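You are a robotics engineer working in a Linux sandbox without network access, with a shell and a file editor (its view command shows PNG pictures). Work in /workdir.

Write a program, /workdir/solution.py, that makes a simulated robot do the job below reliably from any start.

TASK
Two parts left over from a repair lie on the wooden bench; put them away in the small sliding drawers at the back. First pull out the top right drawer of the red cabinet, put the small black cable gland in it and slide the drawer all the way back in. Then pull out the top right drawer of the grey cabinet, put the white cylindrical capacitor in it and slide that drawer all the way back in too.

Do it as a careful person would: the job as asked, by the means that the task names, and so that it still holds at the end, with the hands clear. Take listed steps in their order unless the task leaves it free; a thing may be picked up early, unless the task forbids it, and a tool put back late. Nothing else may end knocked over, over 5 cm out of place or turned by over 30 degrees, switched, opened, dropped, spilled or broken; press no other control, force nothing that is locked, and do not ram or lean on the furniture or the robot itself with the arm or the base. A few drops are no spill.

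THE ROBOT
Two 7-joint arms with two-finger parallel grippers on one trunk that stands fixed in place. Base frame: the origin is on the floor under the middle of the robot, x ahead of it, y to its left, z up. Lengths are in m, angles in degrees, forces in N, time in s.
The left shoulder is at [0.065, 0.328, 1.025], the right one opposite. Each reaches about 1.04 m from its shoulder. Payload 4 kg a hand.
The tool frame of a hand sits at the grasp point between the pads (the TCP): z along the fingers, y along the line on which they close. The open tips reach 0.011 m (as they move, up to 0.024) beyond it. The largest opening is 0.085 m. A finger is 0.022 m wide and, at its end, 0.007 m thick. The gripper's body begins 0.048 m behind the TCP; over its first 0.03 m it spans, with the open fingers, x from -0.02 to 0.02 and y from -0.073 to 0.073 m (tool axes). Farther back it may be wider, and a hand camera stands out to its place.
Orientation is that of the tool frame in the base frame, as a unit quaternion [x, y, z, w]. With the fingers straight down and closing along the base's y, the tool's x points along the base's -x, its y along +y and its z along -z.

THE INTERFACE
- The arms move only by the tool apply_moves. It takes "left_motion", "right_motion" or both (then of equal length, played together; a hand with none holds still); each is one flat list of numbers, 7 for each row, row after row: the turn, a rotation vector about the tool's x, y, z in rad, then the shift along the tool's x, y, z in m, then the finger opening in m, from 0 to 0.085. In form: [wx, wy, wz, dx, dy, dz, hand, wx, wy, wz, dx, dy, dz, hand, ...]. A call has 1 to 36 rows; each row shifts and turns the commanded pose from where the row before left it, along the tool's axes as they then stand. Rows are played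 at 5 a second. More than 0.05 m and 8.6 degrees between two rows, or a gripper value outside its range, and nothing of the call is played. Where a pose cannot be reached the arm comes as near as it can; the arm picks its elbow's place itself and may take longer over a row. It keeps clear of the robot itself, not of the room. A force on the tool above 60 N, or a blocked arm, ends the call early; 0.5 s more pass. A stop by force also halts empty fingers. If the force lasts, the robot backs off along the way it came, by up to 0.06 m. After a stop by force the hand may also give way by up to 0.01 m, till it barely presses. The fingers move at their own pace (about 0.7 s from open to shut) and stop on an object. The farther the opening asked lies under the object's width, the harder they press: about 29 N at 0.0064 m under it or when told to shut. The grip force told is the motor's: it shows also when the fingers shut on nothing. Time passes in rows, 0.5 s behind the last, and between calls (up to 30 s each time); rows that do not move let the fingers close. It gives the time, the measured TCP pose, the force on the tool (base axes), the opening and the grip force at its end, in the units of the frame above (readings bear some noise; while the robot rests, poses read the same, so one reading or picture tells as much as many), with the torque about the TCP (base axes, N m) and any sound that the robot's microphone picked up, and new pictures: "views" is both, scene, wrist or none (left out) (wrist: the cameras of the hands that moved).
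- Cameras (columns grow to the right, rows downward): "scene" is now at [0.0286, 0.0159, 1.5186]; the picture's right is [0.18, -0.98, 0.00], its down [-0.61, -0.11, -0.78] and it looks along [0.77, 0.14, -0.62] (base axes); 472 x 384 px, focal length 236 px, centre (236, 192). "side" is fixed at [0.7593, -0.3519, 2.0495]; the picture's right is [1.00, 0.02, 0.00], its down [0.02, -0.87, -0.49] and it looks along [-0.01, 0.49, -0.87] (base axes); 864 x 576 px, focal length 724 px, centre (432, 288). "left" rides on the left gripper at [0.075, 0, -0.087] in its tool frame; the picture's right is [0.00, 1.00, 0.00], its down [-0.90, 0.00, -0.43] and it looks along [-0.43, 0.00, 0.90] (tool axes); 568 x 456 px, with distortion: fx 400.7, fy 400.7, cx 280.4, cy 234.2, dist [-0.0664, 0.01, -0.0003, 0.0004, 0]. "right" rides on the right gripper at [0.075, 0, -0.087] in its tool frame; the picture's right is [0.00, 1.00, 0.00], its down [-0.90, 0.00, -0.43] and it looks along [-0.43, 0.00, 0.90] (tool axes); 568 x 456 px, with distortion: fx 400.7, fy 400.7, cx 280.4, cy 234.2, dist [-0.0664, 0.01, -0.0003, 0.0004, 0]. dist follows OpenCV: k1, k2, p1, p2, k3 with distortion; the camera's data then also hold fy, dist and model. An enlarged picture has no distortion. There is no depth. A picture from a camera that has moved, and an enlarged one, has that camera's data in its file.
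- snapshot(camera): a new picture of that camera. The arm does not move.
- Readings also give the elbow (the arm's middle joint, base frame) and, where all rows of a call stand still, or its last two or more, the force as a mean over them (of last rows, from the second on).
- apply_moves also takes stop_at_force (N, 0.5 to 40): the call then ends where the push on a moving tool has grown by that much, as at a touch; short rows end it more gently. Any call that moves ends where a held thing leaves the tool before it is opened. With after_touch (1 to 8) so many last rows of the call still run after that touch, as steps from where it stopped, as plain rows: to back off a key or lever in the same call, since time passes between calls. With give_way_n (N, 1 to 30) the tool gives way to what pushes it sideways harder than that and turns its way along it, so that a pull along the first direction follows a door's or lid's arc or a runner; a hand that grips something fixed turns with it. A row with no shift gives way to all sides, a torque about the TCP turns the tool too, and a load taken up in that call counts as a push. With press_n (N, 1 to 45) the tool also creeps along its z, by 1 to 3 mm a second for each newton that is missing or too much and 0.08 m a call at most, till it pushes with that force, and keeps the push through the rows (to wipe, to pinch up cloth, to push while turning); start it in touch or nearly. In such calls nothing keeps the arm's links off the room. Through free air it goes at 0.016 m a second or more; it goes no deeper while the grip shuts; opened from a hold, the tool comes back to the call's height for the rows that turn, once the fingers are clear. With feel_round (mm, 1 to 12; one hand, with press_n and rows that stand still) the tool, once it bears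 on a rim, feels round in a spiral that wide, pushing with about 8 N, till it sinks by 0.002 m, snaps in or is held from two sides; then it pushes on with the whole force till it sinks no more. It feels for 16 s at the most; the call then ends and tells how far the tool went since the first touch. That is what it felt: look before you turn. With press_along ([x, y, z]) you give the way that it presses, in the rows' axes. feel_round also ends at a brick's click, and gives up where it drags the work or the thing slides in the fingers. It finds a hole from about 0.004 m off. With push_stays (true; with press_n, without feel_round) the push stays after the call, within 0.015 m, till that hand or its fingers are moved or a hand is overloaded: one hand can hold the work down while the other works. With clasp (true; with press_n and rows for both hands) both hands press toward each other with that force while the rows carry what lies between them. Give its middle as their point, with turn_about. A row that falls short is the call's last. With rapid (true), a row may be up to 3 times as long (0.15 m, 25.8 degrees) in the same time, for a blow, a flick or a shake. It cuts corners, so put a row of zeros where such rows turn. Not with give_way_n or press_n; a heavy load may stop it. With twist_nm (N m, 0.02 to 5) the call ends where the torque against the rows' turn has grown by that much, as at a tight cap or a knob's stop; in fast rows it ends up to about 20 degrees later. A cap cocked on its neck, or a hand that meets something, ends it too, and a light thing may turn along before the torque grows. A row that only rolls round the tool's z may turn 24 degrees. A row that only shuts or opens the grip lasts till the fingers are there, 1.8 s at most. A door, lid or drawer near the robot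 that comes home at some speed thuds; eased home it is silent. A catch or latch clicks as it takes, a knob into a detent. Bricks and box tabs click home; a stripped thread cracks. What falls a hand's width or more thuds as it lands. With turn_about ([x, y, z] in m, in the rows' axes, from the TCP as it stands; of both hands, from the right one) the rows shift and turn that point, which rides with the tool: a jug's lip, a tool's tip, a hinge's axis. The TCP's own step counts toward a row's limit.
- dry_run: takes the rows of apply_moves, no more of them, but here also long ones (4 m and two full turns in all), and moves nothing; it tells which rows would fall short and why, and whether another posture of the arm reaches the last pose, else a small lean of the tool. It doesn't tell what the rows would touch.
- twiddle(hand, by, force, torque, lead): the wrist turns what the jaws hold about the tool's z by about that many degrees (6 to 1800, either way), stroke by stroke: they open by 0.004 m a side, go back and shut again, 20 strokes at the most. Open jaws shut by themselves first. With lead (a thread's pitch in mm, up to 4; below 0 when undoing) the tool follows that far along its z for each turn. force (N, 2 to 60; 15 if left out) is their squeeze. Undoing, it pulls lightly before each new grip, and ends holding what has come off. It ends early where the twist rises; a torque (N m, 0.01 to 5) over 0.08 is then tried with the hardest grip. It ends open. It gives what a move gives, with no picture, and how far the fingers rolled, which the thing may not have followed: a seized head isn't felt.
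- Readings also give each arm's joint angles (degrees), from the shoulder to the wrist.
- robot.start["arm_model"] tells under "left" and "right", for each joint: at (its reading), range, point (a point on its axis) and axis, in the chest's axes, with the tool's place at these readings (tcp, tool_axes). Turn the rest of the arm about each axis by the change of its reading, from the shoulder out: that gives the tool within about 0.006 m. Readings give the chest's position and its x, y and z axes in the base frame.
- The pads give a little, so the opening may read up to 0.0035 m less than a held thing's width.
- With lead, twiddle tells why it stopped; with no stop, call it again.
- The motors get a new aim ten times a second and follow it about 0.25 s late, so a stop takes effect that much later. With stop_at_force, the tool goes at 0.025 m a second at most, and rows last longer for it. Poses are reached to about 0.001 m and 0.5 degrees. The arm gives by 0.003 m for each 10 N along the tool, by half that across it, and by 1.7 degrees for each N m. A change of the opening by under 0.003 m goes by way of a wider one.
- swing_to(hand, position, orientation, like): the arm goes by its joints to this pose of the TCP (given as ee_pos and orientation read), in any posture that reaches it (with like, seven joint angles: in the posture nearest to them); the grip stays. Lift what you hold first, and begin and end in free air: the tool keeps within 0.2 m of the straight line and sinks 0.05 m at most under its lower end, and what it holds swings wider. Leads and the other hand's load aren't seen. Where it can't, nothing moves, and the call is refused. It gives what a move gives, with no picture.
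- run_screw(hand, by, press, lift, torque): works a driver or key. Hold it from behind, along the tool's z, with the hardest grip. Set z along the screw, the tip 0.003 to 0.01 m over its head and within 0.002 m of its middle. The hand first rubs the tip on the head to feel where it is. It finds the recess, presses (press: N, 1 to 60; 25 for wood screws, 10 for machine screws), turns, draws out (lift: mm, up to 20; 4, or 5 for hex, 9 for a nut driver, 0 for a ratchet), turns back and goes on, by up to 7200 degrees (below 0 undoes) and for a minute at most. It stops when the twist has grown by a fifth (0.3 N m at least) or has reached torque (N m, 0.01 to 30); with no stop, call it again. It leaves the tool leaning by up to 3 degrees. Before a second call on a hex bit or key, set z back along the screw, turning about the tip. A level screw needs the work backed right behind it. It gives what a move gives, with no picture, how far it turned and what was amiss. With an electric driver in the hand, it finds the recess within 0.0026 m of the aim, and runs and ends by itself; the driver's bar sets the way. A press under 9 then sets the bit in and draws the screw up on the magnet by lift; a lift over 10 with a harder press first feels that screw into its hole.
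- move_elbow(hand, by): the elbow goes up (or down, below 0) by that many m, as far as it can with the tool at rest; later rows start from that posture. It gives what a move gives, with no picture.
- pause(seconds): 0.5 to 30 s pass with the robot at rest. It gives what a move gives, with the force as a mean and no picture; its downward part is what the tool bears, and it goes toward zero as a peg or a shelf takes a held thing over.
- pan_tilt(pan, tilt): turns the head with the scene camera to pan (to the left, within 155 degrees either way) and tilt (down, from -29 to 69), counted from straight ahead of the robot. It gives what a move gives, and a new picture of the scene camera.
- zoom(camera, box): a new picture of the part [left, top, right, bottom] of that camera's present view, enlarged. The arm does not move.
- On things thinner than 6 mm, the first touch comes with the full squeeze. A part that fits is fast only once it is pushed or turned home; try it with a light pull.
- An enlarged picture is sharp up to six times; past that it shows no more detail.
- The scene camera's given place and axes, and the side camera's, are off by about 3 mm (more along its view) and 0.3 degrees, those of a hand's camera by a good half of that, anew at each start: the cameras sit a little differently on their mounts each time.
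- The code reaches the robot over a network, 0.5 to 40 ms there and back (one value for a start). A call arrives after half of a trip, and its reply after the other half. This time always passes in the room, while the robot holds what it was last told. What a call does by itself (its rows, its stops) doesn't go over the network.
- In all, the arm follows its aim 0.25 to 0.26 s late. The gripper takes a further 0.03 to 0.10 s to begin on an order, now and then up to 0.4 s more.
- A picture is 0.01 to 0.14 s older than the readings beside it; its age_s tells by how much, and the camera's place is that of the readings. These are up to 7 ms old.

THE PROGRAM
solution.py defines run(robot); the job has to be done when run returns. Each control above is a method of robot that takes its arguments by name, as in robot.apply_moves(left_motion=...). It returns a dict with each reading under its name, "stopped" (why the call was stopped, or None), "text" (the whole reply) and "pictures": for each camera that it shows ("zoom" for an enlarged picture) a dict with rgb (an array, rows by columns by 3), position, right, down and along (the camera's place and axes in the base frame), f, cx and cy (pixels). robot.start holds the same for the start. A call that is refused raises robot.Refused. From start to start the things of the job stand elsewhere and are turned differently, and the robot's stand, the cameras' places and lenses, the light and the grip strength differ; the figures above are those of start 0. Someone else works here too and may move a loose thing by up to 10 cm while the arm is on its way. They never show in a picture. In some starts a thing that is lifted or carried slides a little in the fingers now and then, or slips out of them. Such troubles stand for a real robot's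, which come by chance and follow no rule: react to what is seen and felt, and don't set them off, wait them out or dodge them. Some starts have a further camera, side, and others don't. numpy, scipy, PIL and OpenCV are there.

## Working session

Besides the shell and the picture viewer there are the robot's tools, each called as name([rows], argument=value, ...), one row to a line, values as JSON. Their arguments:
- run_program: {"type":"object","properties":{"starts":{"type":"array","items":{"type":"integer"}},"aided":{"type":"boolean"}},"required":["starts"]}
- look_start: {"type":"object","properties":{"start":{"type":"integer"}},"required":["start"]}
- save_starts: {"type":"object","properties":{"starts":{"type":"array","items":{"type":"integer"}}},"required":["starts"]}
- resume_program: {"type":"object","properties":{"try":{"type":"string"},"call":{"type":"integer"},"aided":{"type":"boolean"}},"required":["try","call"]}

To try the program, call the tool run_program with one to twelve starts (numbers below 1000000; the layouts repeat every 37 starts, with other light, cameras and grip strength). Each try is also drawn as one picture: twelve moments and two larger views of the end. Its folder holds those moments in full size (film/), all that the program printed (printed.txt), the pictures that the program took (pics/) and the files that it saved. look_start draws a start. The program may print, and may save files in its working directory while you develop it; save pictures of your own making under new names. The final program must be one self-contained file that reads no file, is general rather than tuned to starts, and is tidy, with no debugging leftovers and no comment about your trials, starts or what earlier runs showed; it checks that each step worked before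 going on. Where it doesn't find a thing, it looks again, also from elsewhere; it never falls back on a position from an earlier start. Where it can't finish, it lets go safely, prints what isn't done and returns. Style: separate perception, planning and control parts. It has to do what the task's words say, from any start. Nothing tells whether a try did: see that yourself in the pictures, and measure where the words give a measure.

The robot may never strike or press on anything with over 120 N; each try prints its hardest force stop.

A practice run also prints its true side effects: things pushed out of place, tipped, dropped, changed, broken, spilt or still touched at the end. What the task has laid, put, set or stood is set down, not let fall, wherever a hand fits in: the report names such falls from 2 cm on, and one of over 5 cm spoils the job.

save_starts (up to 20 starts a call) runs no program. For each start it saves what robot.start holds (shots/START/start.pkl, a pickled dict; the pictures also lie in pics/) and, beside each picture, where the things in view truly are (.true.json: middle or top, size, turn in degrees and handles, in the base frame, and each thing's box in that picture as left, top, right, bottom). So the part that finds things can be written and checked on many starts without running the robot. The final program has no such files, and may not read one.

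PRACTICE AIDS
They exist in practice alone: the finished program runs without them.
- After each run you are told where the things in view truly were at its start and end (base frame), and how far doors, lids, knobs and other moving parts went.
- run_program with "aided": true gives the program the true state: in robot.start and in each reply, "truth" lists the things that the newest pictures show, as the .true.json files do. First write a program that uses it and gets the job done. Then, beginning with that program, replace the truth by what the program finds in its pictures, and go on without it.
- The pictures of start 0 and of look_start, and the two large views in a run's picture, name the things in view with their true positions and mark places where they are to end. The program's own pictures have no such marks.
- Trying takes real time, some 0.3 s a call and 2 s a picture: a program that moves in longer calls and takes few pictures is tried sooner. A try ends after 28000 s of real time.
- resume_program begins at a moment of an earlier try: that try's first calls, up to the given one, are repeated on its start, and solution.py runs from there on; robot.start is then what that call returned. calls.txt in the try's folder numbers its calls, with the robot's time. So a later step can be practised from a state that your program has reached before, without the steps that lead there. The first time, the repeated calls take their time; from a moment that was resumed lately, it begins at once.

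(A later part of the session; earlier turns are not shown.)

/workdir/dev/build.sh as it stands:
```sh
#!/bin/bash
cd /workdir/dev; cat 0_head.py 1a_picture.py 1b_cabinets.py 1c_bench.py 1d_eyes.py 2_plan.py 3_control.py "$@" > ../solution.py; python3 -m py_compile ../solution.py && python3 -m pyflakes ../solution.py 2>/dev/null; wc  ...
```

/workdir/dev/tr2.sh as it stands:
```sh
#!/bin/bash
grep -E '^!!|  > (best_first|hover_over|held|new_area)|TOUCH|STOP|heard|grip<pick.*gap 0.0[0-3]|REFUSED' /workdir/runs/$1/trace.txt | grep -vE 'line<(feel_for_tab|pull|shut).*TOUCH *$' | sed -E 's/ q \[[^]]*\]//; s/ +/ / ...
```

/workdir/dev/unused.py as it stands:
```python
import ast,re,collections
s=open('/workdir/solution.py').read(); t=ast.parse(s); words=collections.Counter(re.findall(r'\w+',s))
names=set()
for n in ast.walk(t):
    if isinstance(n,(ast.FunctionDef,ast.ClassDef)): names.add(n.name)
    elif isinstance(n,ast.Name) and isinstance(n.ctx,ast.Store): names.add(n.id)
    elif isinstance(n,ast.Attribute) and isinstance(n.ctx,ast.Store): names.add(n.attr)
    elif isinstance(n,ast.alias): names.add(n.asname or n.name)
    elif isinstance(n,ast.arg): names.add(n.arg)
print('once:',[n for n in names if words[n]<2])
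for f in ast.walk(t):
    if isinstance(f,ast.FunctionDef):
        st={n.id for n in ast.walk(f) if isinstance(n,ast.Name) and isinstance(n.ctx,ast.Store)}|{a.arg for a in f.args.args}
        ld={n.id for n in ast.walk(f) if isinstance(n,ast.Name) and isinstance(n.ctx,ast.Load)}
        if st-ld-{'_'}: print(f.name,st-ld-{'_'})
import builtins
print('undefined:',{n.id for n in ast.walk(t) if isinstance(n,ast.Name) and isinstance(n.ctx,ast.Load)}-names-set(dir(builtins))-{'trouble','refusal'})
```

run_program(starts=[64,65,70,72], aided=true)

```text
start 64: the program ran to its end; ended at 496 s after 227 calls; force stops 0; side effects: none; picture: runs/022_start64/film.png
truly, at the start (base frame, m): third top right small parts cabinet drawer middle [0.985, -0.205, 1.098], slid to 0.0 (shut 0.0, open 0.125); cable gland middle [0.534, 0.041, 0.867], turned -127.0 degrees; third top right small parts cabinet drawer inside top [0.987, -0.205, 1.081], turned -90.0 degrees; second top right small parts cabinet drawer middle [0.985, 0.225, 1.098], slid to 0.0 (shut 0.0, open 0.125); capacitor middle [0.662, -0.054, 0.881], turned -162.0 degrees; second top right small parts cabinet drawer inside top [0.987, 0.225, 1.081], turned -90.0 degrees; returned pump middle [0.54, -0.354, 0.99], turned -70.0 degrees; returned pump middle [0.508, -0.497, 0.99], turned -105.0 degrees; ear defenders middle [0.681, 0.4, 0.891], turned -90.0 degrees; safety goggles middle [0.75, -0.4, 0.887], turned -80.0 degrees; wire brush middle [0.52, 0.65, 0.87], turned -5.0 degrees
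truly, at the end (base frame, m): third top right small parts cabinet drawer middle [0.985, -0.205, 1.098], slid to -0.0 (shut 0.0, open 0.125); cable gland middle [0.984, -0.206, 1.098], turned -18.0 degrees; third top right small parts cabinet drawer inside top [0.987, -0.205, 1.081], turned -90.0 degrees; second top right small parts cabinet drawer middle [0.985, 0.225, 1.098], slid to -0.0 (shut 0.0, open 0.125); capacitor middle [0.968, 0.237, 1.096], turned -95.0 degrees; second top right small parts cabinet drawer inside top [0.987, 0.225, 1.081], turned -90.0 degrees
truly, parts that move: third top right small parts cabinet drawer slides from 0 (shut) to 125 (open) mm: 0 at the start, 0 to 124.8 on the way, -0 at the end; second top right small parts cabinet drawer slides from 0 (shut) to 125 (open) mm: 0 at the start, 0 to 124.8 on the way, -0 at the end; fourth top second small parts cabinet drawer slides from 0 (shut) to 125 (open) mm: 0 at the start, 0 to 0 on the way, 0 at the end; fourth top left small parts cabinet drawer slides from 0 (shut) to 125 (open) mm: 0 at the start, 0 to 0 on the way, 0 at the end; fourth top third small parts cabinet drawer slides from 0 (shut) to 125 (open) mm: 0 at the start, 0 to 0 on the way, 0 at the end; fourth second second small parts cabinet drawer slides from 0 (shut) to 125 (open) mm: 0 at the start, 0 to 0 on the way, 0 at the end; fourth second left small parts cabinet drawer slides from 0 (shut) to 125 (open) mm: 0 at the start, 0 to 0 on the way, 0 at the end; fourth top right small parts cabinet drawer slides from 0 (shut) to 125 (open) mm: 0 at the start, 0 to 0 on the way, 0 at the end
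Both parts are put away, and both drawers are shut.

start 65: the program ran to its end; ended at 654 s after 302 calls; force stops 0; side effects: none; picture: runs/022_start65/film.png
truly, at the start (base frame, m): third top right small parts cabinet drawer middle [0.785, -0.205, 1.098], slid to 0.0 (shut 0.0, open 0.125); cable gland middle [0.337, 0.063, 0.867], turned 102.0 degrees; second top right small parts cabinet drawer middle [0.785, 0.225, 1.098], slid to 0.0 (shut 0.0, open 0.125); capacitor middle [0.288, -0.112, 0.881], turned -88.0 degrees; returned pump middle [0.342, -0.348, 0.99], turned -85.0 degrees; returned pump middle [0.308, -0.497, 0.99], turned -105.0 degrees; ear defenders middle [0.51, 0.4, 0.891], turned -90.0 degrees; safety goggles middle [0.55, -0.4, 0.887], turned -80.0 degrees; wire brush middle [0.32, 0.65, 0.87], turned -5.0 degrees; oil can middle [0.5, -0.62, 0.943], turned -90.0 degrees; fourth top left small parts cabinet drawer middle [0.785, -0.344, 1.098], slid to 0.0 (shut 0.0, open 0.125); second top third small parts cabinet drawer middle [0.785, 0.322, 1.098], slid to 0.0 (shut 0.0, open 0.125); second top second small parts cabinet drawer middle [0.785, 0.419, 1.098], slid to 0.0 (shut 0.0, open 0.125); fourth second left small parts cabinet drawer middle [0.785, -0.344, 1.025], slid to 0.0 (shut 0.0, open 0.125); second second third small parts cabinet drawer middle [0.785, 0.322, 1.025], slid to 0.0 (shut 0.0, open 0.125); fourth top second small parts cabinet drawer middle [0.785, -0.441, 1.098], slid to 0.0 (shut 0.0, open 0.125)
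truly, at the end (base frame, m): third top right small parts cabinet drawer middle [0.785, -0.205, 1.098], slid to -0.0 (shut 0.0, open 0.125); cable gland middle [0.774, -0.207, 1.098], turned 163.0 degrees; second top right small parts cabinet drawer middle [0.785, 0.225, 1.098], slid to -0.0 (shut 0.0, open 0.125); capacitor middle [0.773, 0.226, 1.096], turned -90.0 degrees; second top right small parts cabinet drawer inside top [0.787, 0.225, 1.081], turned -90.0 degrees
truly, parts that move: third top right small parts cabinet drawer slides from 0 (shut) to 125 (open) mm: 0 at the start, 0 to 124.8 on the way, -0 at the end; second top right small parts cabinet drawer slides from 0 (shut) to 125 (open) mm: 0 at the start, 0 to 124.8 on the way, -0 at the end; fourth top left small parts cabinet drawer slides from 0 (shut) to 125 (open) mm: 0 at the start, 0 to 0 on the way, 0 at the end; second top third small parts cabinet drawer slides from 0 (shut) to 125 (open) mm: 0 at the start, 0 to 0 on the way, 0 at the end; second top second small parts cabinet drawer slides from 0 (shut) to 125 (open) mm: 0 at the start, 0 to 0 on the way, 0 at the end; fourth second left small parts cabinet drawer slides from 0 (shut) to 125 (open) mm: 0 at the start, 0 to 0 on the way, 0 at the end; second second third small parts cabinet drawer slides from 0 (shut) to 125 (open) mm: 0 at the start, 0 to 0 on the way, 0 at the end; fourth top second small parts cabinet drawer slides from 0 (shut) to 125 (open) mm: 0 at the start, 0 to 0 on the way, 0 at the end
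Trying again: the fingers missed the cable gland.
Both parts are put away, and both drawers are shut.

start 70: the program ran to its end; ended at 564 s after 261 calls; force stops 0; side effects: none; picture: runs/022_start70/film.png
truly, at the start (base frame, m): third top right small parts cabinet drawer middle [0.835, -0.155, 1.098], slid to 0.0 (shut 0.0, open 0.125); cable gland middle [0.308, 0.186, 0.867], turned 97.0 degrees; third top right small parts cabinet drawer inside top [0.837, -0.155, 1.081], turned -90.0 degrees; second top right small parts cabinet drawer middle [0.835, 0.275, 1.098], slid to 0.0 (shut 0.0, open 0.125); capacitor middle [0.502, -0.037, 0.881], turned -39.0 degrees; second top right small parts cabinet drawer inside top [0.837, 0.275, 1.081], turned -90.0 degrees; returned pump middle [0.39, -0.304, 0.99], turned -70.0 degrees; returned pump middle [0.358, -0.447, 0.99], turned -105.0 degrees; ear defenders middle [0.537, 0.45, 0.891], turned -90.0 degrees; safety goggles middle [0.6, -0.35, 0.887], turned -80.0 degrees; second top third small parts cabinet drawer middle [0.835, 0.372, 1.098], slid to 0.0 (shut 0.0, open 0.125); second second third small parts cabinet drawer middle [0.835, 0.372, 1.025], slid to 0.0 (shut 0.0, open 0.125); second second right small parts cabinet drawer middle [0.835, 0.275, 1.025], slid to 0.0 (shut 0.0, open 0.125); second top second small parts cabinet drawer middle [0.835, 0.469, 1.098], slid to 0.0 (shut 0.0, open 0.125); second second second small parts cabinet drawer middle [0.835, 0.469, 1.025], slid to 0.0 (shut 0.0, open 0.125); second third third small parts cabinet drawer middle [0.835, 0.372, 0.952], slid to 0.0 (shut 0.0, open 0.125)
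truly, at the end (base frame, m): third top right small parts cabinet drawer middle [0.835, -0.155, 1.098], slid to -0.0 (shut 0.0, open 0.125); cable gland middle [0.835, -0.155, 1.098], turned -141.0 degrees; second top right small parts cabinet drawer middle [0.835, 0.275, 1.098], slid to -0.0 (shut 0.0, open 0.125); capacitor middle [0.824, 0.272, 1.096], turned -89.0 degrees; second top right small parts cabinet drawer inside top [0.837, 0.275, 1.081], turned -90.0 degrees
truly, parts that move: third top right small parts cabinet drawer slides from 0 (shut) to 125 (open) mm: 0 at the start, 0 to 124.8 on the way, -0 at the end; second top right small parts cabinet drawer slides from 0 (shut) to 125 (open) mm: 0 at the start, 0 to 124.8 on the way, -0 at the end; second top third small parts cabinet drawer slides from 0 (shut) to 125 (open) mm: 0 at the start, 0 to 0 on the way, 0 at the end; second second third small parts cabinet drawer slides from 0 (shut) to 125 (open) mm: 0 at the start, 0 to 0 on the way, 0 at the end; second second right small parts cabinet drawer slides from 0 (shut) to 125 (open) mm: 0 at the start, 0 to 0 on the way, 0 at the end; second top second small parts cabinet drawer slides from 0 (shut) to 125 (open) mm: 0 at the start, 0 to 0 on the way, 0 at the end; second second second small parts cabinet drawer slides from 0 (shut) to 125 (open) mm: 0 at the start, 0 to 0 on the way, 0 at the end; second third third small parts cabinet drawer slides from 0 (shut) to 125 (open) mm: 0 at the start, 0 to 0 on the way, 0 at the end
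Both parts are put away, and both drawers are shut.

start 72: the program ran to its end; ended at 532 s after 239 calls; force stops 0; side effects: none; picture: runs/022_start72/film.png
truly, at the start (base frame, m): third top right small parts cabinet drawer middle [0.985, -0.205, 1.098], slid to 0.0 (shut 0.0, open 0.125); cable gland middle [0.607, 0.096, 0.867], turned 129.0 degrees; third top right small parts cabinet drawer inside top [0.987, -0.205, 1.081], turned -90.0 degrees; second top right small parts cabinet drawer middle [0.985, 0.225, 1.098], slid to 0.0 (shut 0.0, open 0.125); capacitor middle [0.415, -0.06, 0.881], turned 92.0 degrees; second top right small parts cabinet drawer inside top [0.987, 0.225, 1.081], turned -90.0 degrees; returned pump middle [0.54, -0.354, 0.99], turned -70.0 degrees; returned pump middle [0.508, -0.497, 0.99], turned -105.0 degrees; safety goggles middle [0.75, -0.4, 0.887], turned -80.0 degrees; wire brush middle [0.52, 0.65, 0.87], turned -5.0 degrees; ear defenders middle [0.78, 0.366, 0.891], turned -90.0 degrees
truly, at the end (base frame, m): third top right small parts cabinet drawer middle [0.985, -0.205, 1.098], slid to -0.0 (shut 0.0, open 0.125); cable gland middle [1.022, -0.216, 1.09], turned -15.0 degrees; second top right small parts cabinet drawer middle [0.985, 0.225, 1.098], slid to -0.0 (shut 0.0, open 0.125); capacitor middle [0.97, 0.218, 1.096], turned 93.0 degrees; second top right small parts cabinet drawer inside top [0.987, 0.225, 1.081], turned -90.0 degrees
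truly, parts that move: third top right small parts cabinet drawer slides from 0 (shut) to 125 (open) mm: 0 at the start, 0 to 124.8 on the way, -0 at the end; second top right small parts cabinet drawer slides from 0 (shut) to 125 (open) mm: 0 at the start, 0 to 124.8 on the way, -0 at the end; fourth top second small parts cabinet drawer slides from 0 (shut) to 125 (open) mm: 0 at the start, 0 to 0 on the way, 0 at the end; fourth top left small parts cabinet drawer slides from 0 (shut) to 125 (open) mm: 0 at the start, 0 to 0 on the way, 0 at the end; fourth top third small parts cabinet drawer slides from 0 (shut) to 125 (open) mm: 0 at the start, 0 to 0 on the way, 0 at the end; fourth second second small parts cabinet drawer slides from 0 (shut) to 125 (open) mm: 0 at the start, 0 to 0 on the way, 0 at the end; fourth top right small parts cabinet drawer slides from 0 (shut) to 125 (open) mm: 0 at the start, 0 to 0 on the way, 0 at the end; fourth second left small parts cabinet drawer slides from 0 (shut) to 125 (open) mm: 0 at the start, 0 to 0 on the way, 0 at the end
Both parts are put away, and both drawers are shut.
```

```bash
cd /workdir; dev/tr2.sh 022_start65 | grep -v '^ > bf *$' | grep -v "bf C" | uniq | head -22
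```

```text
 > new_area_in_drawer 0.0000
76 142s line<shut r [0.69 -0.204 1.115] F [-1.0, -0.1, 0.3] gap 0.064 TOUCH ['heard: click']
 > bf G mid [0.336 0.062 0.869] standing match 0.79 TRUE [0.337, 0.063, 0.867] tilt 0 
 > bf G mid [0.336 0.062 0.869] standing match 0.73 TRUE [0.337, 0.063, 0.867] tilt 0 
 > bf G mid [0.336 0.061 0.869] standing match 0.79 TRUE [0.337, 0.063, 0.867] tilt 0 
 > hover_over Grasp left az -105 tilt 15 [0.336 0.063 0.894]
!! Trying again: the fingers missed the G.
 > bf G mid [0.350 -0.016 0.869] standing match 0.79 TRUE [0.351, -0.016, 0.867] tilt 0 
 > bf G mid [0.350 -0.016 0.869] standing match 0.69 TRUE [0.351, -0.016, 0.867] tilt 0 
 > bf G mid [0.349 -0.016 0.869] standing match 0.79 TRUE [0.351, -0.016, 0.867] tilt 0 
 > hover_over Grasp left az -150 tilt 15 [0.350 -0.015 0.894]
170 368s grip<pick l [0.350 -0.014 0.894] F [0.2, 0.2, 0.6] gap 0.014 
174 379s line<lower l [0.459 -0.104 0.894] F [0.3, -0.4, 1.6] gap 0.014 TOUCH 
 > held: true [-6.259 -0.501 26.583] tilt 0 planned [-5.070 -0. 25.095] tilt 0
 > bf G mid [0.459 -0.104 0.869] standing match 0.79 TRUE [0.46, -0.105, 0.867] tilt 0 
 > hover_over Grasp right az -30 tilt 35 [0.454 -0.101 0.894]
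211 457s grip<pick r [0.455 -0.102 0.896 ] F [-0.1, 0.7, -0.2] gap 0.013 
217 474s line<lower r [0.649 -0.205 1.126] F [-0.1, -0.2, -0.2] gap 0.013 TOUCH 
 > held: true [-12.562 -0.416 26.119] tilt 0 planned [-10.588 0. 23.921] tilt 0
 > new_area_in_drawer 0.0008
230 499s line<shut r [0.69 -0.205 1.116] F [0.0, 0.1, -0.1] gap 0.064 TOUCH ['heard: click']
 > hover_over Grasp left az 60 tilt -15 [0.292 -0.105 0.911]
```

```bash
cd /workdir; dev/build.sh; python3 dev/unused.py; awk 'length>120' solution.py; grep -cE "truth|trace|pickle|_fp" solution.py; cp solution.py data/final_b.py; diff data/final_a.py solution.py | grep -c '^[<>]'
```

```text
1690 ../solution.py
once: ['run']
undefined: set()
0
179
```

run_program(starts=[2], aided=false)

```text
start 2: the simulator could not run this start; take another
```

run_program(starts=[77,78,79,80,81,82,83,84,85,86,87,88], aided=false)

```text
start 77: the program ran to its end; ended at 325 s after 140 calls; force stops 0; side effects: none; picture: runs/024_start77/film.png
truly, at the start (base frame, m): third top right small parts cabinet drawer middle [0.985, -0.205, 1.098], slid to 0.0 (shut 0.0, open 0.125); cable gland middle [0.511, 0.14, 0.867], turned 45.0 degrees; second top right small parts cabinet drawer middle [0.985, 0.225, 1.098], slid to 0.0 (shut 0.0, open 0.125); capacitor middle [0.691, -0.108, 0.881], turned -136.0 degrees; second top right small parts cabinet drawer inside top [0.987, 0.225, 1.081], turned -90.0 degrees; returned pump middle [0.54, -0.354, 0.99], turned -70.0 degrees; returned pump middle [0.508, -0.497, 0.99], turned -105.0 degrees; safety goggles middle [0.75, -0.4, 0.887], turned -80.0 degrees; wire brush middle [0.52, 0.65, 0.87], turned -5.0 degrees; ear defenders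 middle [0.78, 0.357, 0.891], turned -90.0 degrees
truly, at the end (base frame, m): third top right small parts cabinet drawer middle [0.985, -0.205, 1.098], slid to -0.0 (shut 0.0, open 0.125); cable gland middle [0.983, -0.206, 1.098], turned 13.0 degrees; third top right small parts cabinet drawer inside top [0.987, -0.205, 1.081], turned -90.0 degrees; second top right small parts cabinet drawer middle [0.985, 0.225, 1.098], slid to -0.0 (shut 0.0, open 0.125); capacitor middle [0.954, 0.226, 1.096], turned -89.0 degrees; second top right small parts cabinet drawer inside top [0.987, 0.225, 1.081], turned -90.0 degrees
truly, parts that move: third top right small parts cabinet drawer slides from 0 (shut) to 125 (open) mm: 0 at the start, 0 to 124.8 on the way, -0 at the end; second top right small parts cabinet drawer slides from 0 (shut) to 125 (open) mm: 0 at the start, 0 to 124.8 on the way, -0 at the end; fourth top third small parts cabinet drawer slides from 0 (shut) to 125 (open) mm: 0 at the start, 0 to 0 on the way, 0 at the end; fourth top right small parts cabinet drawer slides from 0 (shut) to 125 (open) mm: 0 at the start, 0 to 0 on the way, 0 at the end; fourth top second small parts cabinet drawer slides from 0 (shut) to 125 (open) mm: 0 at the start, 0 to 0 on the way, 0 at the end; fourth second third small parts cabinet drawer slides from 0 (shut) to 125 (open) mm: 0 at the start, 0 to 0 on the way, 0 at the end; fourth second right small parts cabinet drawer slides from 0 (shut) to 125 (open) mm: 0 at the start, 0 to 0 on the way, 0 at the end; fourth second second small parts cabinet drawer slides from 0 (shut) to 125 (open) mm: 0 at the start, 0 to 0 on the way, 0 at the end
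Both parts are put away, and both drawers are shut.

start 78: the program ran to its end; ended at 333 s after 140 calls; force stops 0; side effects: none; picture: runs/024_start78/film.png
truly, at the start (base frame, m): third top right small parts cabinet drawer middle [0.551, -0.842, 1.098], slid to 0.0 (shut 0.0, open 0.125); cable gland middle [0.494, -0.248, 0.867], turned 106.0 degrees; third top right small parts cabinet drawer inside top [0.552, -0.843, 1.081], turned -135.0 degrees; second top right small parts cabinet drawer middle [0.855, -0.538, 1.098], slid to 0.0 (shut 0.0, open 0.125); capacitor middle [0.247, -0.387, 0.881], turned 83.0 degrees; second top right small parts cabinet drawer inside top [0.856, -0.539, 1.081], turned -135.0 degrees; returned pump middle [0.135, -0.632, 0.99], turned -120.0 degrees; returned pump middle [0.008, -0.71, 0.99], turned -150.0 degrees; safety goggles middle [0.247, -0.813, 0.887], turned -125.0 degrees; fourth top left small parts cabinet drawer middle [0.453, -0.94, 1.098], slid to 0.0 (shut 0.0, open 0.125); fourth top second small parts cabinet drawer middle [0.384, -1.009, 1.098], slid to 0.0 (shut 0.0, open 0.125); fourth second left small parts cabinet drawer middle [0.453, -0.94, 1.025], slid to 0.0 (shut 0.0, open 0.125); fourth second second small parts cabinet drawer middle [0.384, -1.009, 1.025], slid to 0.0 (shut 0.0, open 0.125); third second right small parts cabinet drawer middle [0.551, -0.842, 1.025], slid to 0.0 (shut 0.0, open 0.125); fourth third left small parts cabinet drawer middle [0.453, -0.94, 0.952], slid to 0.0 (shut 0.0, open 0.125); fourth top third small parts cabinet drawer middle [0.316, -1.077, 1.098], slid to 0.0 (shut 0.0, open 0.125)
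truly, at the end (base frame, m): third top right small parts cabinet drawer middle [0.551, -0.842, 1.098], slid to -0.0 (shut 0.0, open 0.125); cable gland middle [0.551, -0.842, 1.098], turned 94.0 degrees; second top right small parts cabinet drawer middle [0.855, -0.538, 1.098], slid to -0.0 (shut 0.0, open 0.125); capacitor middle [0.849, -0.526, 1.096], turned 46.0 degrees; returned pump middle [0.008, -0.71, 0.99], turned -150.0 degrees; oil can middle [0.057, -0.933, 0.943], turned -135.0 degrees; fourth top right small parts cabinet drawer middle [0.247, -1.146, 1.098], slid to 0.0 (shut 0.0, open 0.125); fourth top third small parts cabinet drawer middle [0.316, -1.077, 1.098], slid to 0.0 (shut 0.0, open 0.125); fourth second right small parts cabinet drawer middle [0.247, -1.146, 1.025], slid to 0.0 (shut 0.0, open 0.125)
truly, parts that move: third top right small parts cabinet drawer slides from 0 (shut) to 125 (open) mm: 0 at the start, 0 to 124.8 on the way, -0 at the end; second top right small parts cabinet drawer slides from 0 (shut) to 125 (open) mm: 0 at the start, 0 to 124.8 on the way, -0 at the end; fourth top left small parts cabinet drawer slides from 0 (shut) to 125 (open) mm: 0 at the start, 0 to 0 on the way, 0 at the end; fourth top second small parts cabinet drawer slides from 0 (shut) to 125 (open) mm: 0 at the start, 0 to 0 on the way, 0 at the end; fourth second left small parts cabinet drawer slides from 0 (shut) to 125 (open) mm: 0 at the start, 0 to 0 on the way, 0 at the end; fourth second second small parts cabinet drawer slides from 0 (shut) to 125 (open) mm: 0 at the start, 0 to 0 on the way, 0 at the end; third second right small parts cabinet drawer slides from 0 (shut) to 125 (open) mm: 0 at the start, 0 to 0 on the way, 0 at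 the end; fourth third left small parts cabinet drawer slides from 0 (shut) to 125 (open) mm: 0 at the start, 0 to 0 on the way, 0 at the end
Both parts are put away, and both drawers are shut.

start 79: the program ran to its end; ended at 495 s after 206 calls; force stops 0; side effects: none; picture: runs/024_start79/film.png
truly, at the start (base frame, m): third top right small parts cabinet drawer middle [0.885, -0.105, 1.098], slid to 0.0 (shut 0.0, open 0.125); cable gland middle [0.527, 0.153, 0.867], turned -74.0 degrees; second top right small parts cabinet drawer middle [0.885, 0.325, 1.098], slid to 0.0 (shut 0.0, open 0.125); capacitor middle [0.381, -0.002, 0.881], turned 55.0 degrees; second top right small parts cabinet drawer inside top [0.887, 0.325, 1.081], turned -90.0 degrees; returned pump middle [0.408, -0.397, 0.99], turned -105.0 degrees; returned pump middle [0.44, -0.254, 0.99], turned -70.0 degrees; ear defenders middle [0.586, 0.5, 0.891], turned -90.0 degrees; safety goggles middle [0.65, -0.3, 0.887], turned -80.0 degrees; oil can middle [0.6, -0.52, 0.943], turned -90.0 degrees
truly, at the end (base frame, m): third top right small parts cabinet drawer middle [0.885, -0.105, 1.098], slid to -0.0 (shut 0.0, open 0.125); cable gland middle [0.877, -0.107, 1.098], turned -89.0 degrees; second top right small parts cabinet drawer middle [0.885, 0.325, 1.098], slid to -0.0 (shut 0.0, open 0.125); capacitor middle [0.886, 0.319, 1.096], turned -90.0 degrees; second top right small parts cabinet drawer inside top [0.887, 0.325, 1.081], turned -90.0 degrees
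truly, parts that move: third top right small parts cabinet drawer slides from 0 (shut) to 125 (open) mm: 0 at the start, 0 to 124.8 on the way, -0 at the end; second top right small parts cabinet drawer slides from 0 (shut) to 125 (open) mm: 0 at the start, 0 to 124.8 on the way, -0 at the end; fourth top third small parts cabinet drawer slides from 0 (shut) to 125 (open) mm: 0 at the start, 0 to 0 on the way, 0 at the end; fourth top second small parts cabinet drawer slides from 0 (shut) to 125 (open) mm: 0 at the start, 0 to 0 on the way, 0 at the end; fourth top right small parts cabinet drawer slides from 0 (shut) to 125 (open) mm: 0 at the start, 0 to 0 on the way, 0 at the end; fourth top left small parts cabinet drawer slides from 0 (shut) to 125 (open) mm: 0 at the start, 0 to 0 on the way, 0 at the end; fourth second third small parts cabinet drawer slides from 0 (shut) to 125 (open) mm: 0 at the start, 0 to 0 on the way, 0 at the end; fourth second second small parts cabinet drawer slides from 0 (shut) to 125 (open) mm: 0 at the start, 0 to 0 on the way, 0 at the end
Trying again: the capacitor slipped out of the fingers.
Both parts are put away, and both drawers are shut.

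start 80: the program ran to its end; ended at 341 s after 139 calls; force stops 0; side effects: none; picture: runs/024_start80/film.png
truly, at the start (base frame, m): third top right small parts cabinet drawer middle [0.586, -0.877, 1.098], slid to 0.0 (shut 0.0, open 0.125); cable gland middle [0.511, -0.364, 0.867], turned 1.0 degrees; third top right small parts cabinet drawer inside top [0.588, -0.878, 1.081], turned -135.0 degrees; second top right small parts cabinet drawer middle [0.891, -0.573, 1.098], slid to 0.0 (shut 0.0, open 0.125); capacitor middle [0.298, -0.546, 0.881], turned -108.0 degrees; second top right small parts cabinet drawer inside top [0.892, -0.574, 1.081], turned -135.0 degrees; returned pump middle [0.167, -0.667, 0.99], turned -115.0 degrees
truly, at the end (base frame, m): third top right small parts cabinet drawer middle [0.586, -0.877, 1.098], slid to -0.0 (shut 0.0, open 0.125); cable gland middle [0.58, -0.87, 1.098], turned 15.0 degrees; second top right small parts cabinet drawer middle [0.891, -0.573, 1.098], slid to -0.0 (shut 0.0, open 0.125); capacitor middle [0.88, -0.564, 1.096], turned -135.0 degrees; second top right small parts cabinet drawer inside top [0.892, -0.574, 1.081], turned -135.0 degrees; returned pump middle [0.043, -0.746, 0.99], turned -150.0 degrees; oil can middle [0.092, -0.969, 0.943], turned -135.0 degrees
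truly, parts that move: third top right small parts cabinet drawer slides from 0 (shut) to 125 (open) mm: 0 at the start, 0 to 124.8 on the way, -0 at the end; second top right small parts cabinet drawer slides from 0 (shut) to 125 (open) mm: 0 at the start, 0 to 124.8 on the way, -0 at the end; third top left small parts cabinet drawer slides from 0 (shut) to 125 (open) mm: 0 at the start, 0 to 0 on the way, 0 at the end; third top second small parts cabinet drawer slides from 0 (shut) to 125 (open) mm: 0 at the start, 0 to 0 on the way, 0 at the end; third top third small parts cabinet drawer slides from 0 (shut) to 125 (open) mm: 0 at the start, 0 to 0 on the way, 0 at the end; third second left small parts cabinet drawer slides from 0 (shut) to 125 (open) mm: 0 at the start, 0 to 0 on the way, 0 at the end; third second second small parts cabinet drawer slides from 0 (shut) to 125 (open) mm: 0 at the start, 0 to 0 on the way, 0 at the end; third second third small parts cabinet drawer slides from 0 (shut) to 125 (open) mm: 0 at the start, 0 to 0 on the way, 0 at the end
Both parts are put away, and both drawers are shut.

start 81: the program ran to its end; ended at 351 s after 146 calls; force stops 0; side effects: none; picture: runs/024_start81/film.png
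truly, at the start (base frame, m): third top right small parts cabinet drawer middle [0.835, -0.255, 1.098], slid to 0.0 (shut 0.0, open 0.125); cable gland middle [0.455, -0.013, 0.867], turned 129.0 degrees; third top right small parts cabinet drawer inside top [0.837, -0.255, 1.081], turned -90.0 degrees; second top right small parts cabinet drawer middle [0.835, 0.175, 1.098], slid to 0.0 (shut 0.0, open 0.125); capacitor middle [0.501, -0.088, 0.881], turned -154.0 degrees; returned pump middle [0.39, -0.404, 0.99], turned -70.0 degrees; returned pump middle [0.358, -0.547, 0.99], turned -105.0 degrees; ear defenders middle [0.63, 0.389, 0.891], turned -90.0 degrees; safety goggles middle [0.6, -0.45, 0.887], turned -80.0 degrees; wire brush middle [0.37, 0.6, 0.87], turned -5.0 degrees
truly, at the end (base frame, m): third top right small parts cabinet drawer middle [0.835, -0.255, 1.098], slid to -0.0 (shut 0.0, open 0.125); cable gland middle [0.823, -0.255, 1.098], turned 168.0 degrees; third top right small parts cabinet drawer inside top [0.837, -0.255, 1.081], turned -90.0 degrees; second top right small parts cabinet drawer middle [0.835, 0.175, 1.098], slid to -0.0 (shut 0.0, open 0.125); capacitor middle [0.828, 0.176, 1.096], turned 89.0 degrees; second top right small parts cabinet drawer inside top [0.837, 0.175, 1.081], turned -90.0 degrees
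truly, parts that move: third top right small parts cabinet drawer slides from 0 (shut) to 125 (open) mm: 0 at the start, 0 to 124.8 on the way, -0 at the end; second top right small parts cabinet drawer slides from 0 (shut) to 125 (open) mm: 0 at the start, 0 to 124.8 on the way, -0 at the end; second top left small parts cabinet drawer slides from 0 (shut) to 125 (open) mm: 0 at the start, 0 to 0 on the way, 0 at the end; second top second small parts cabinet drawer slides from 0 (shut) to 125 (open) mm: 0 at the start, 0 to 0 on the way, 0 at the end; fourth top left small parts cabinet drawer slides from 0 (shut) to 125 (open) mm: 0 at the start, 0 to 0 on the way, 0 at the end; fourth top second small parts cabinet drawer slides from 0 (shut) to 125 (open) mm: 0 at the start, 0 to 0 on the way, 0 at the end; fourth top third small parts cabinet drawer slides from 0 (shut) to 125 (open) mm: 0 at the start, 0 to 0 on the way, 0 at the end; fourth top right small parts cabinet drawer slides from 0 (shut) to 125 (open) mm: 0 at the start, 0 to 0 on the way, 0 at the end
Both parts are put away, and both drawers are shut.

start 82: the program ran to its end; ended at 1274 s after 431 calls; force stops 0; side effects: none; picture: runs/024_start82/film.png
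truly, at the start (base frame, m): third top right small parts cabinet drawer middle [0.622, -0.842, 1.098], slid to 0.0 (shut 0.0, open 0.125); cable gland middle [0.4, -0.25, 0.867], turned 107.0 degrees; third top right small parts cabinet drawer inside top [0.623, -0.843, 1.081], turned -135.0 degrees; second top right small parts cabinet drawer middle [0.926, -0.538, 1.098], slid to 0.0 (shut 0.0, open 0.125); capacitor middle [0.441, -0.412, 0.881], turned 69.0 degrees; second top right small parts cabinet drawer inside top [0.927, -0.539, 1.081], turned -135.0 degrees; returned pump middle [0.202, -0.632, 0.99], turned -115.0 degrees; returned pump middle [0.079, -0.71, 0.99], turned -150.0 degrees; safety goggles middle [0.318, -0.813, 0.887], turned -125.0 degrees; oil can middle [0.128, -0.933, 0.943], turned -135.0 degrees
truly, at the end (base frame, m): third top right small parts cabinet drawer middle [0.622, -0.842, 1.098], slid to -0.0 (shut 0.0, open 0.125); cable gland middle [0.461, -0.855, 0.859], turned -35.0 degrees; third top right small parts cabinet drawer inside top [0.623, -0.843, 1.081], turned -135.0 degrees; second top right small parts cabinet drawer middle [0.926, -0.538, 1.098], slid to -0.0 (shut 0.0, open 0.125); capacitor middle [0.914, -0.524, 1.096], turned 43.0 degrees; second top right small parts cabinet drawer inside top [0.927, -0.539, 1.081], turned -135.0 degrees; returned pump middle [0.079, -0.71, 0.99], turned -150.0 degrees; oil can middle [0.128, -0.933, 0.943], turned -135.0 degrees
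truly, parts that move: third top right small parts cabinet drawer slides from 0 (shut) to 125 (open) mm: 0 at the start, 0 to 124.8 on the way, -0 at the end; second top right small parts cabinet drawer slides from 0 (shut) to 125 (open) mm: 0 at the start, 0 to 124.8 on the way, -0 at the end; fourth top third small parts cabinet drawer slides from 0 (shut) to 125 (open) mm: 0 at the start, 0 to 0 on the way, 0 at the end; fourth top second small parts cabinet drawer slides from 0 (shut) to 125 (open) mm: 0 at the start, 0 to 0 on the way, 0 at the end; fourth top right small parts cabinet drawer slides from 0 (shut) to 125 (open) mm: 0 at the start, 0 to 0 on the way, 0 at the end; fourth second right small parts cabinet drawer slides from 0 (shut) to 125 (open) mm: 0 at the start, 0 to 0 on the way, 0 at the end; fourth second third small parts cabinet drawer slides from 0 (shut) to 125 (open) mm: 0 at the start, 0 to 0 on the way, 0 at the end; fourth second second small parts cabinet drawer slides from 0 (shut) to 125 (open) mm: 0 at the start, 0 to 0 on the way, 0 at the end
Trying again: the cable gland slipped out of the fingers.
Trying again: no hand can get at the cable gland.
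Trying again: no hand can get at the cable gland.
Trying again: no hand can get at the cable gland.
Trying again: no hand can get at the cable gland.
Trying again: no hand can get at the cable gland.
Trying again: no hand can get at the cable gland.
Trying again: no hand can get at the cable gland.
Trying again: no hand can get at the cable gland.
Trying again: no hand can get at the cable gland.
Trying again: no hand can get at the cable gland.
Trying again: the capacitor slipped out of the fingers.
Not done: putting the cable gland away in the red cabinet: no hand can get at the cable gland.

start 83: the program ran to its end; ended at 769 s after 302 calls; force stops 0; side effects: none; picture: runs/024_start83/film.png
truly, at the start (base frame, m): third top right small parts cabinet drawer middle [0.835, -0.255, 1.098], slid to 0.0 (shut 0.0, open 0.125); cable gland middle [0.404, 0.115, 0.867], turned -19.0 degrees; second top right small parts cabinet drawer middle [0.835, 0.175, 1.098], slid to 0.0 (shut 0.0, open 0.125); capacitor middle [0.306, -0.108, 0.881], turned -64.0 degrees; second top right small parts cabinet drawer inside top [0.837, 0.175, 1.081], turned -90.0 degrees; returned pump middle [0.39, -0.404, 0.99], turned -70.0 degrees; returned pump middle [0.358, -0.547, 0.99], turned -105.0 degrees; ear defenders middle [0.552, 0.35, 0.891], turned -90.0 degrees; safety goggles middle [0.6, -0.45, 0.887], turned -80.0 degrees; wire brush middle [0.37, 0.6, 0.87], turned -5.0 degrees
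truly, at the end (base frame, m): third top right small parts cabinet drawer middle [0.835, -0.255, 1.098], slid to -0.0 (shut 0.0, open 0.125); cable gland middle [0.831, -0.257, 1.09], turned 71.0 degrees; third top right small parts cabinet drawer inside top [0.837, -0.255, 1.081], turned -90.0 degrees; second top right small parts cabinet drawer middle [0.835, 0.175, 1.098], slid to -0.0 (shut 0.0, open 0.125); capacitor middle [0.829, 0.185, 1.095], turned 89.0 degrees; second top right small parts cabinet drawer inside top [0.837, 0.175, 1.081], turned -90.0 degrees
truly, parts that move: third top right small parts cabinet drawer slides from 0 (shut) to 125 (open) mm: 0 at the start, 0 to 124.8 on the way, -0 at the end; second top right small parts cabinet drawer slides from 0 (shut) to 125 (open) mm: 0 at the start, 0 to 124.8 on the way, -0 at the end; fourth top third small parts cabinet drawer slides from 0 (shut) to 125 (open) mm: 0 at the start, 0 to 0 on the way, 0 at the end; fourth top right small parts cabinet drawer slides from 0 (shut) to 125 (open) mm: 0 at the start, 0 to 0 on the way, 0 at the end; fourth top second small parts cabinet drawer slides from 0 (shut) to 125 (open) mm: 0 at the start, 0 to 0 on the way, 0 at the end; fourth second third small parts cabinet drawer slides from 0 (shut) to 125 (open) mm: 0 at the start, 0 to 0 on the way, 0 at the end; fourth second right small parts cabinet drawer slides from 0 (shut) to 125 (open) mm: 0 at the start, 0 to 0 on the way, 0 at the end; fourth second second small parts cabinet drawer slides from 0 (shut) to 125 (open) mm: 0 at the start, 0 to 0 on the way, 0 at the end
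Trying again: the cable gland slipped out of the fingers.
Trying again: the capacitor slipped out of the fingers.
Trying again: the capacitor slipped out of the fingers.
Both parts are put away, and both drawers are shut.

start 84: the program ran to its end; ended at 315 s after 135 calls; force stops 0; side effects: none; picture: runs/024_start84/film.png
truly, at the start (base frame, m): third top right small parts cabinet drawer middle [0.985, -0.205, 1.098], slid to 0.0 (shut 0.0, open 0.125); cable gland middle [0.569, 0.113, 0.867], turned 61.0 degrees; third top right small parts cabinet drawer inside top [0.987, -0.205, 1.081], turned -90.0 degrees; second top right small parts cabinet drawer middle [0.985, 0.225, 1.098], slid to 0.0 (shut 0.0, open 0.125); capacitor middle [0.506, -0.171, 0.881], turned 3.0 degrees; second top right small parts cabinet drawer inside top [0.987, 0.225, 1.081], turned -90.0 degrees; returned pump middle [0.54, -0.354, 0.99], turned -70.0 degrees; returned pump middle [0.508, -0.497, 0.99], turned -105.0 degrees; ear defenders middle [0.714, 0.4, 0.891], turned -90.0 degrees; safety goggles middle [0.75, -0.4, 0.887], turned -80.0 degrees; wire brush middle [0.52, 0.65, 0.87], turned -5.0 degrees
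truly, at the end (base frame, m): third top right small parts cabinet drawer middle [0.985, -0.205, 1.098], slid to -0.0 (shut 0.0, open 0.125); cable gland middle [0.99, -0.205, 1.098], turned 20.0 degrees; second top right small parts cabinet drawer middle [0.985, 0.225, 1.098], slid to -0.0 (shut 0.0, open 0.125); capacitor middle [0.969, 0.237, 1.096], turned 85.0 degrees; second top right small parts cabinet drawer inside top [0.987, 0.225, 1.081], turned -90.0 degrees
truly, parts that move: third top right small parts cabinet drawer slides from 0 (shut) to 125 (open) mm: 0 at the start, 0 to 124.8 on the way, -0 at the end; second top right small parts cabinet drawer slides from 0 (shut) to 125 (open) mm: 0 at the start, 0 to 124.8 on the way, -0 at the end; third top third small parts cabinet drawer slides from 0 (shut) to 125 (open) mm: 0 at the start, 0 to 0 on the way, 0 at the end; third second right small parts cabinet drawer slides from 0 (shut) to 125 (open) mm: 0 at the start, 0 to 0 on the way, 0 at the end; fourth top left small parts cabinet drawer slides from 0 (shut) to 125 (open) mm: 0 at the start, 0 to 0 on the way, 0 at the end; third second third small parts cabinet drawer slides from 0 (shut) to 125 (open) mm: 0 at the start, 0 to 0 on the way, 0 at the end; third top second small parts cabinet drawer slides from 0 (shut) to 125 (open) mm: 0 at the start, 0 to 0 on the way, 0 at the end; fourth second left small parts cabinet drawer slides from 0 (shut) to 125 (open) mm: 0 at the start, 0 to 0 on the way, 0 at the end
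Both parts are put away, and both drawers are shut.

start 85: the program ran to its end; ended at 324 s after 144 calls; force stops 0; side effects: none; picture: runs/024_start85/film.png
truly, at the start (base frame, m): third top right small parts cabinet drawer middle [0.985, -0.205, 1.098], slid to 0.0 (shut 0.0, open 0.125); cable gland middle [0.483, 0.017, 0.867], turned 65.0 degrees; third top right small parts cabinet drawer inside top [0.987, -0.205, 1.081], turned -90.0 degrees; second top right small parts cabinet drawer middle [0.985, 0.225, 1.098], slid to 0.0 (shut 0.0, open 0.125); capacitor middle [0.626, -0.15, 0.881], turned -65.0 degrees; second top right small parts cabinet drawer inside top [0.987, 0.225, 1.081], turned -90.0 degrees; returned pump middle [0.54, -0.354, 0.99], turned -70.0 degrees; returned pump middle [0.508, -0.497, 0.99], turned -105.0 degrees; ear defenders middle [0.67, 0.4, 0.891], turned -90.0 degrees; safety goggles middle [0.75, -0.4, 0.887], turned -80.0 degrees; wire brush middle [0.52, 0.65, 0.87], turned -5.0 degrees
truly, at the end (base frame, m): third top right small parts cabinet drawer middle [0.985, -0.205, 1.098], slid to -0.0 (shut 0.0, open 0.125); cable gland middle [0.986, -0.204, 1.098], turned 25.0 degrees; second top right small parts cabinet drawer middle [0.985, 0.225, 1.098], slid to -0.0 (shut 0.0, open 0.125); capacitor middle [0.96, 0.228, 1.096], turned -88.0 degrees; second top right small parts cabinet drawer inside top [0.987, 0.225, 1.081], turned -90.0 degrees
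truly, parts that move: third top right small parts cabinet drawer slides from 0 (shut) to 125 (open) mm: 0 at the start, 0 to 124.8 on the way, -0 at the end; second top right small parts cabinet drawer slides from 0 (shut) to 125 (open) mm: 0 at the start, 0 to 124.8 on the way, -0 at the end; fourth top right small parts cabinet drawer slides from 0 (shut) to 125 (open) mm: 0 at the start, 0 to 0 on the way, 0 at the end; fourth top third small parts cabinet drawer slides from 0 (shut) to 125 (open) mm: 0 at the start, 0 to 0 on the way, 0 at the end; fourth second right small parts cabinet drawer slides from 0 (shut) to 125 (open) mm: 0 at the start, 0 to 0 on the way, 0 at the end; fourth second third small parts cabinet drawer slides from 0 (shut) to 125 (open) mm: 0 at the start, 0 to 0 on the way, 0 at the end; fourth top second small parts cabinet drawer slides from 0 (shut) to 125 (open) mm: 0 at the start, 0 to 0 on the way, 0 at the end; fourth third right small parts cabinet drawer slides from 0 (shut) to 125 (open) mm: 0 at the start, 0 to 0 on the way, 0 at the end
Both parts are put away, and both drawers are shut.

start 86: the program ran to its end; ended at 595 s after 236 calls; force stops 0; side effects: none; picture: runs/024_start86/film.png
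truly, at the start (base frame, m): third top right small parts cabinet drawer middle [0.835, -0.255, 1.098], slid to 0.0 (shut 0.0, open 0.125); cable gland middle [0.329, 0.112, 0.867], turned -161.0 degrees; third top right small parts cabinet drawer inside top [0.837, -0.255, 1.081], turned -90.0 degrees; second top right small parts cabinet drawer middle [0.835, 0.175, 1.098], slid to 0.0 (shut 0.0, open 0.125); capacitor middle [0.396, -0.148, 0.881], turned 170.0 degrees; second top right small parts cabinet drawer inside top [0.837, 0.175, 1.081], turned -90.0 degrees; returned pump middle [0.39, -0.404, 0.99], turned -70.0 degrees; returned pump middle [0.358, -0.547, 0.99], turned -105.0 degrees; safety goggles middle [0.6, -0.45, 0.887], turned -80.0 degrees; ear defenders middle [0.63, 0.419, 0.891], turned -90.0 degrees; wire brush middle [0.37, 0.6, 0.87], turned -5.0 degrees
truly, at the end (base frame, m): third top right small parts cabinet drawer middle [0.835, -0.255, 1.098], slid to -0.0 (shut 0.0, open 0.125); cable gland middle [0.827, -0.255, 1.098], turned 51.0 degrees; third top right small parts cabinet drawer inside top [0.837, -0.255, 1.081], turned -90.0 degrees; second top right small parts cabinet drawer middle [0.835, 0.175, 1.098], slid to -0.0 (shut 0.0, open 0.125); capacitor middle [0.825, 0.166, 1.095], turned 1.0 degrees; second top right small parts cabinet drawer inside top [0.837, 0.175, 1.081], turned -90.0 degrees
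truly, parts that move: third top right small parts cabinet drawer slides from 0 (shut) to 125 (open) mm: 0 at the start, 0 to 124.8 on the way, -0 at the end; second top right small parts cabinet drawer slides from 0 (shut) to 125 (open) mm: 0 at the start, 0 to 124.8 on the way, -0 at the end; second top left small parts cabinet drawer slides from 0 (shut) to 125 (open) mm: 0 at the start, 0 to 0 on the way, 0 at the end; second top second small parts cabinet drawer slides from 0 (shut) to 125 (open) mm: 0 at the start, 0 to 0 on the way, 0 at the end; fourth top second small parts cabinet drawer slides from 0 (shut) to 125 (open) mm: 0 at the start, 0 to 0 on the way, 0 at the end; fourth top left small parts cabinet drawer slides from 0 (shut) to 125 (open) mm: 0 at the start, 0 to 0 on the way, 0 at the end; fourth top right small parts cabinet drawer slides from 0 (shut) to 125 (open) mm: 0 at the start, 0 to 0 on the way, 0 at the end; fourth top third small parts cabinet drawer slides from 0 (shut) to 125 (open) mm: 0 at the start, 0 to 0 on the way, 0 at the end
Trying again: the fingers missed the cable gland.
Trying again: the capacitor slipped out of the fingers.
Both parts are put away, and both drawers are shut.

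start 87: the program ran to its end; ended at 313 s after 137 calls; force stops 0; side effects: none; picture: runs/024_start87/film.png
truly, at the start (base frame, m): third top right small parts cabinet drawer middle [0.985, -0.255, 1.098], slid to 0.0 (shut 0.0, open 0.125); cable gland middle [0.58, 0.093, 0.867], turned 85.0 degrees; second top right small parts cabinet drawer middle [0.985, 0.175, 1.098], slid to 0.0 (shut 0.0, open 0.125); capacitor middle [0.67, -0.114, 0.881], turned -158.0 degrees; returned pump middle [0.54, -0.404, 0.99], turned -70.0 degrees; returned pump middle [0.508, -0.547, 0.99], turned -105.0 degrees; wire brush middle [0.52, 0.6, 0.87], turned -5.0 degrees; safety goggles middle [0.75, -0.45, 0.887], turned -80.0 degrees; ear defenders middle [0.78, 0.396, 0.891], turned -90.0 degrees
truly, at the end (base frame, m): third top right small parts cabinet drawer middle [0.985, -0.255, 1.098], slid to -0.0 (shut 0.0, open 0.125); cable gland middle [0.984, -0.253, 1.098], turned 36.0 degrees; third top right small parts cabinet drawer inside top [0.987, -0.255, 1.081], turned -90.0 degrees; second top right small parts cabinet drawer middle [0.985, 0.175, 1.098], slid to -0.0 (shut 0.0, open 0.125); capacitor middle [0.966, 0.178, 1.096], turned -94.0 degrees; second top right small parts cabinet drawer inside top [0.987, 0.175, 1.081], turned -90.0 degrees
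truly, parts that move: third top right small parts cabinet drawer slides from 0 (shut) to 125 (open) mm: 0 at the start, 0 to 124.8 on the way, -0 at the end; second top right small parts cabinet drawer slides from 0 (shut) to 125 (open) mm: 0 at the start, 0 to 124.8 on the way, -0 at the end; third top third small parts cabinet drawer slides from 0 (shut) to 125 (open) mm: 0 at the start, 0 to 0 on the way, 0 at the end; third second right small parts cabinet drawer slides from 0 (shut) to 125 (open) mm: 0 at the start, 0 to 0 on the way, 0 at the end; fourth top left small parts cabinet drawer slides from 0 (shut) to 125 (open) mm: 0 at the start, 0 to 0 on the way, 0 at the end; third second third small parts cabinet drawer slides from 0 (shut) to 125 (open) mm: 0 at the start, 0 to 0 on the way, 0 at the end; third top second small parts cabinet drawer slides from 0 (shut) to 125 (open) mm: 0 at the start, 0 to 0 on the way, 0 at the end; fourth second left small parts cabinet drawer slides from 0 (shut) to 125 (open) mm: 0 at the start, 0 to 0 on the way, 0 at the end
Both parts are put away, and both drawers are shut.

start 88: the program ran to its end; ended at 343 s after 148 calls; force stops 0; side effects: none; picture: runs/024_start88/film.png
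truly, at the start (base frame, m): third top right small parts cabinet drawer middle [0.935, -0.255, 1.098], slid to 0.0 (shut 0.0, open 0.125); cable gland middle [0.441, 0.114, 0.867], turned 47.0 degrees; second top right small parts cabinet drawer middle [0.935, 0.175, 1.098], slid to 0.0 (shut 0.0, open 0.125); capacitor middle [0.601, -0.167, 0.881], turned -146.0 degrees; returned pump middle [0.49, -0.404, 0.99], turned -70.0 degrees; returned pump middle [0.458, -0.547, 0.99], turned -105.0 degrees; wire brush middle [0.47, 0.6, 0.87], turned -5.0 degrees; safety goggles middle [0.7, -0.45, 0.887], turned -80.0 degrees; ear defenders middle [0.73, 0.398, 0.891], turned -90.0 degrees
truly, at the end (base frame, m): third top right small parts cabinet drawer middle [0.935, -0.255, 1.098], slid to -0.0 (shut 0.0, open 0.125); cable gland middle [0.935, -0.255, 1.098], turned 16.0 degrees; third top right small parts cabinet drawer inside top [0.937, -0.255, 1.081], turned -90.0 degrees; second top right small parts cabinet drawer middle [0.935, 0.175, 1.098], slid to -0.0 (shut 0.0, open 0.125); capacitor middle [0.918, 0.18, 1.096], turned 87.0 degrees; second top right small parts cabinet drawer inside top [0.937, 0.175, 1.081], turned -90.0 degrees
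truly, parts that move: third top right small parts cabinet drawer slides from 0 (shut) to 125 (open) mm: 0 at the start, 0 to 124.8 on the way, -0 at the end; second top right small parts cabinet drawer slides from 0 (shut) to 125 (open) mm: 0 at the start, 0 to 124.8 on the way, -0 at the end; fourth top right small parts cabinet drawer slides from 0 (shut) to 125 (open) mm: 0 at the start, 0 to 0 on the way, 0 at the end; fourth top third small parts cabinet drawer slides from 0 (shut) to 125 (open) mm: 0 at the start, 0 to 0 on the way, 0 at the end; fourth second right small parts cabinet drawer slides from 0 (shut) to 125 (open) mm: 0 at the start, 0 to 0 on the way, 0 at the end; fourth top second small parts cabinet drawer slides from 0 (shut) to 125 (open) mm: 0 at the start, 0 to 0 on the way, 0 at the end; fourth second third small parts cabinet drawer slides from 0 (shut) to 125 (open) mm: 0 at the start, 0 to 0 on the way, 0 at the end; fourth second second small parts cabinet drawer slides from 0 (shut) to 125 (open) mm: 0 at the start, 0 to 0 on the way, 0 at the end
Both parts are put away, and both drawers are shut.
```

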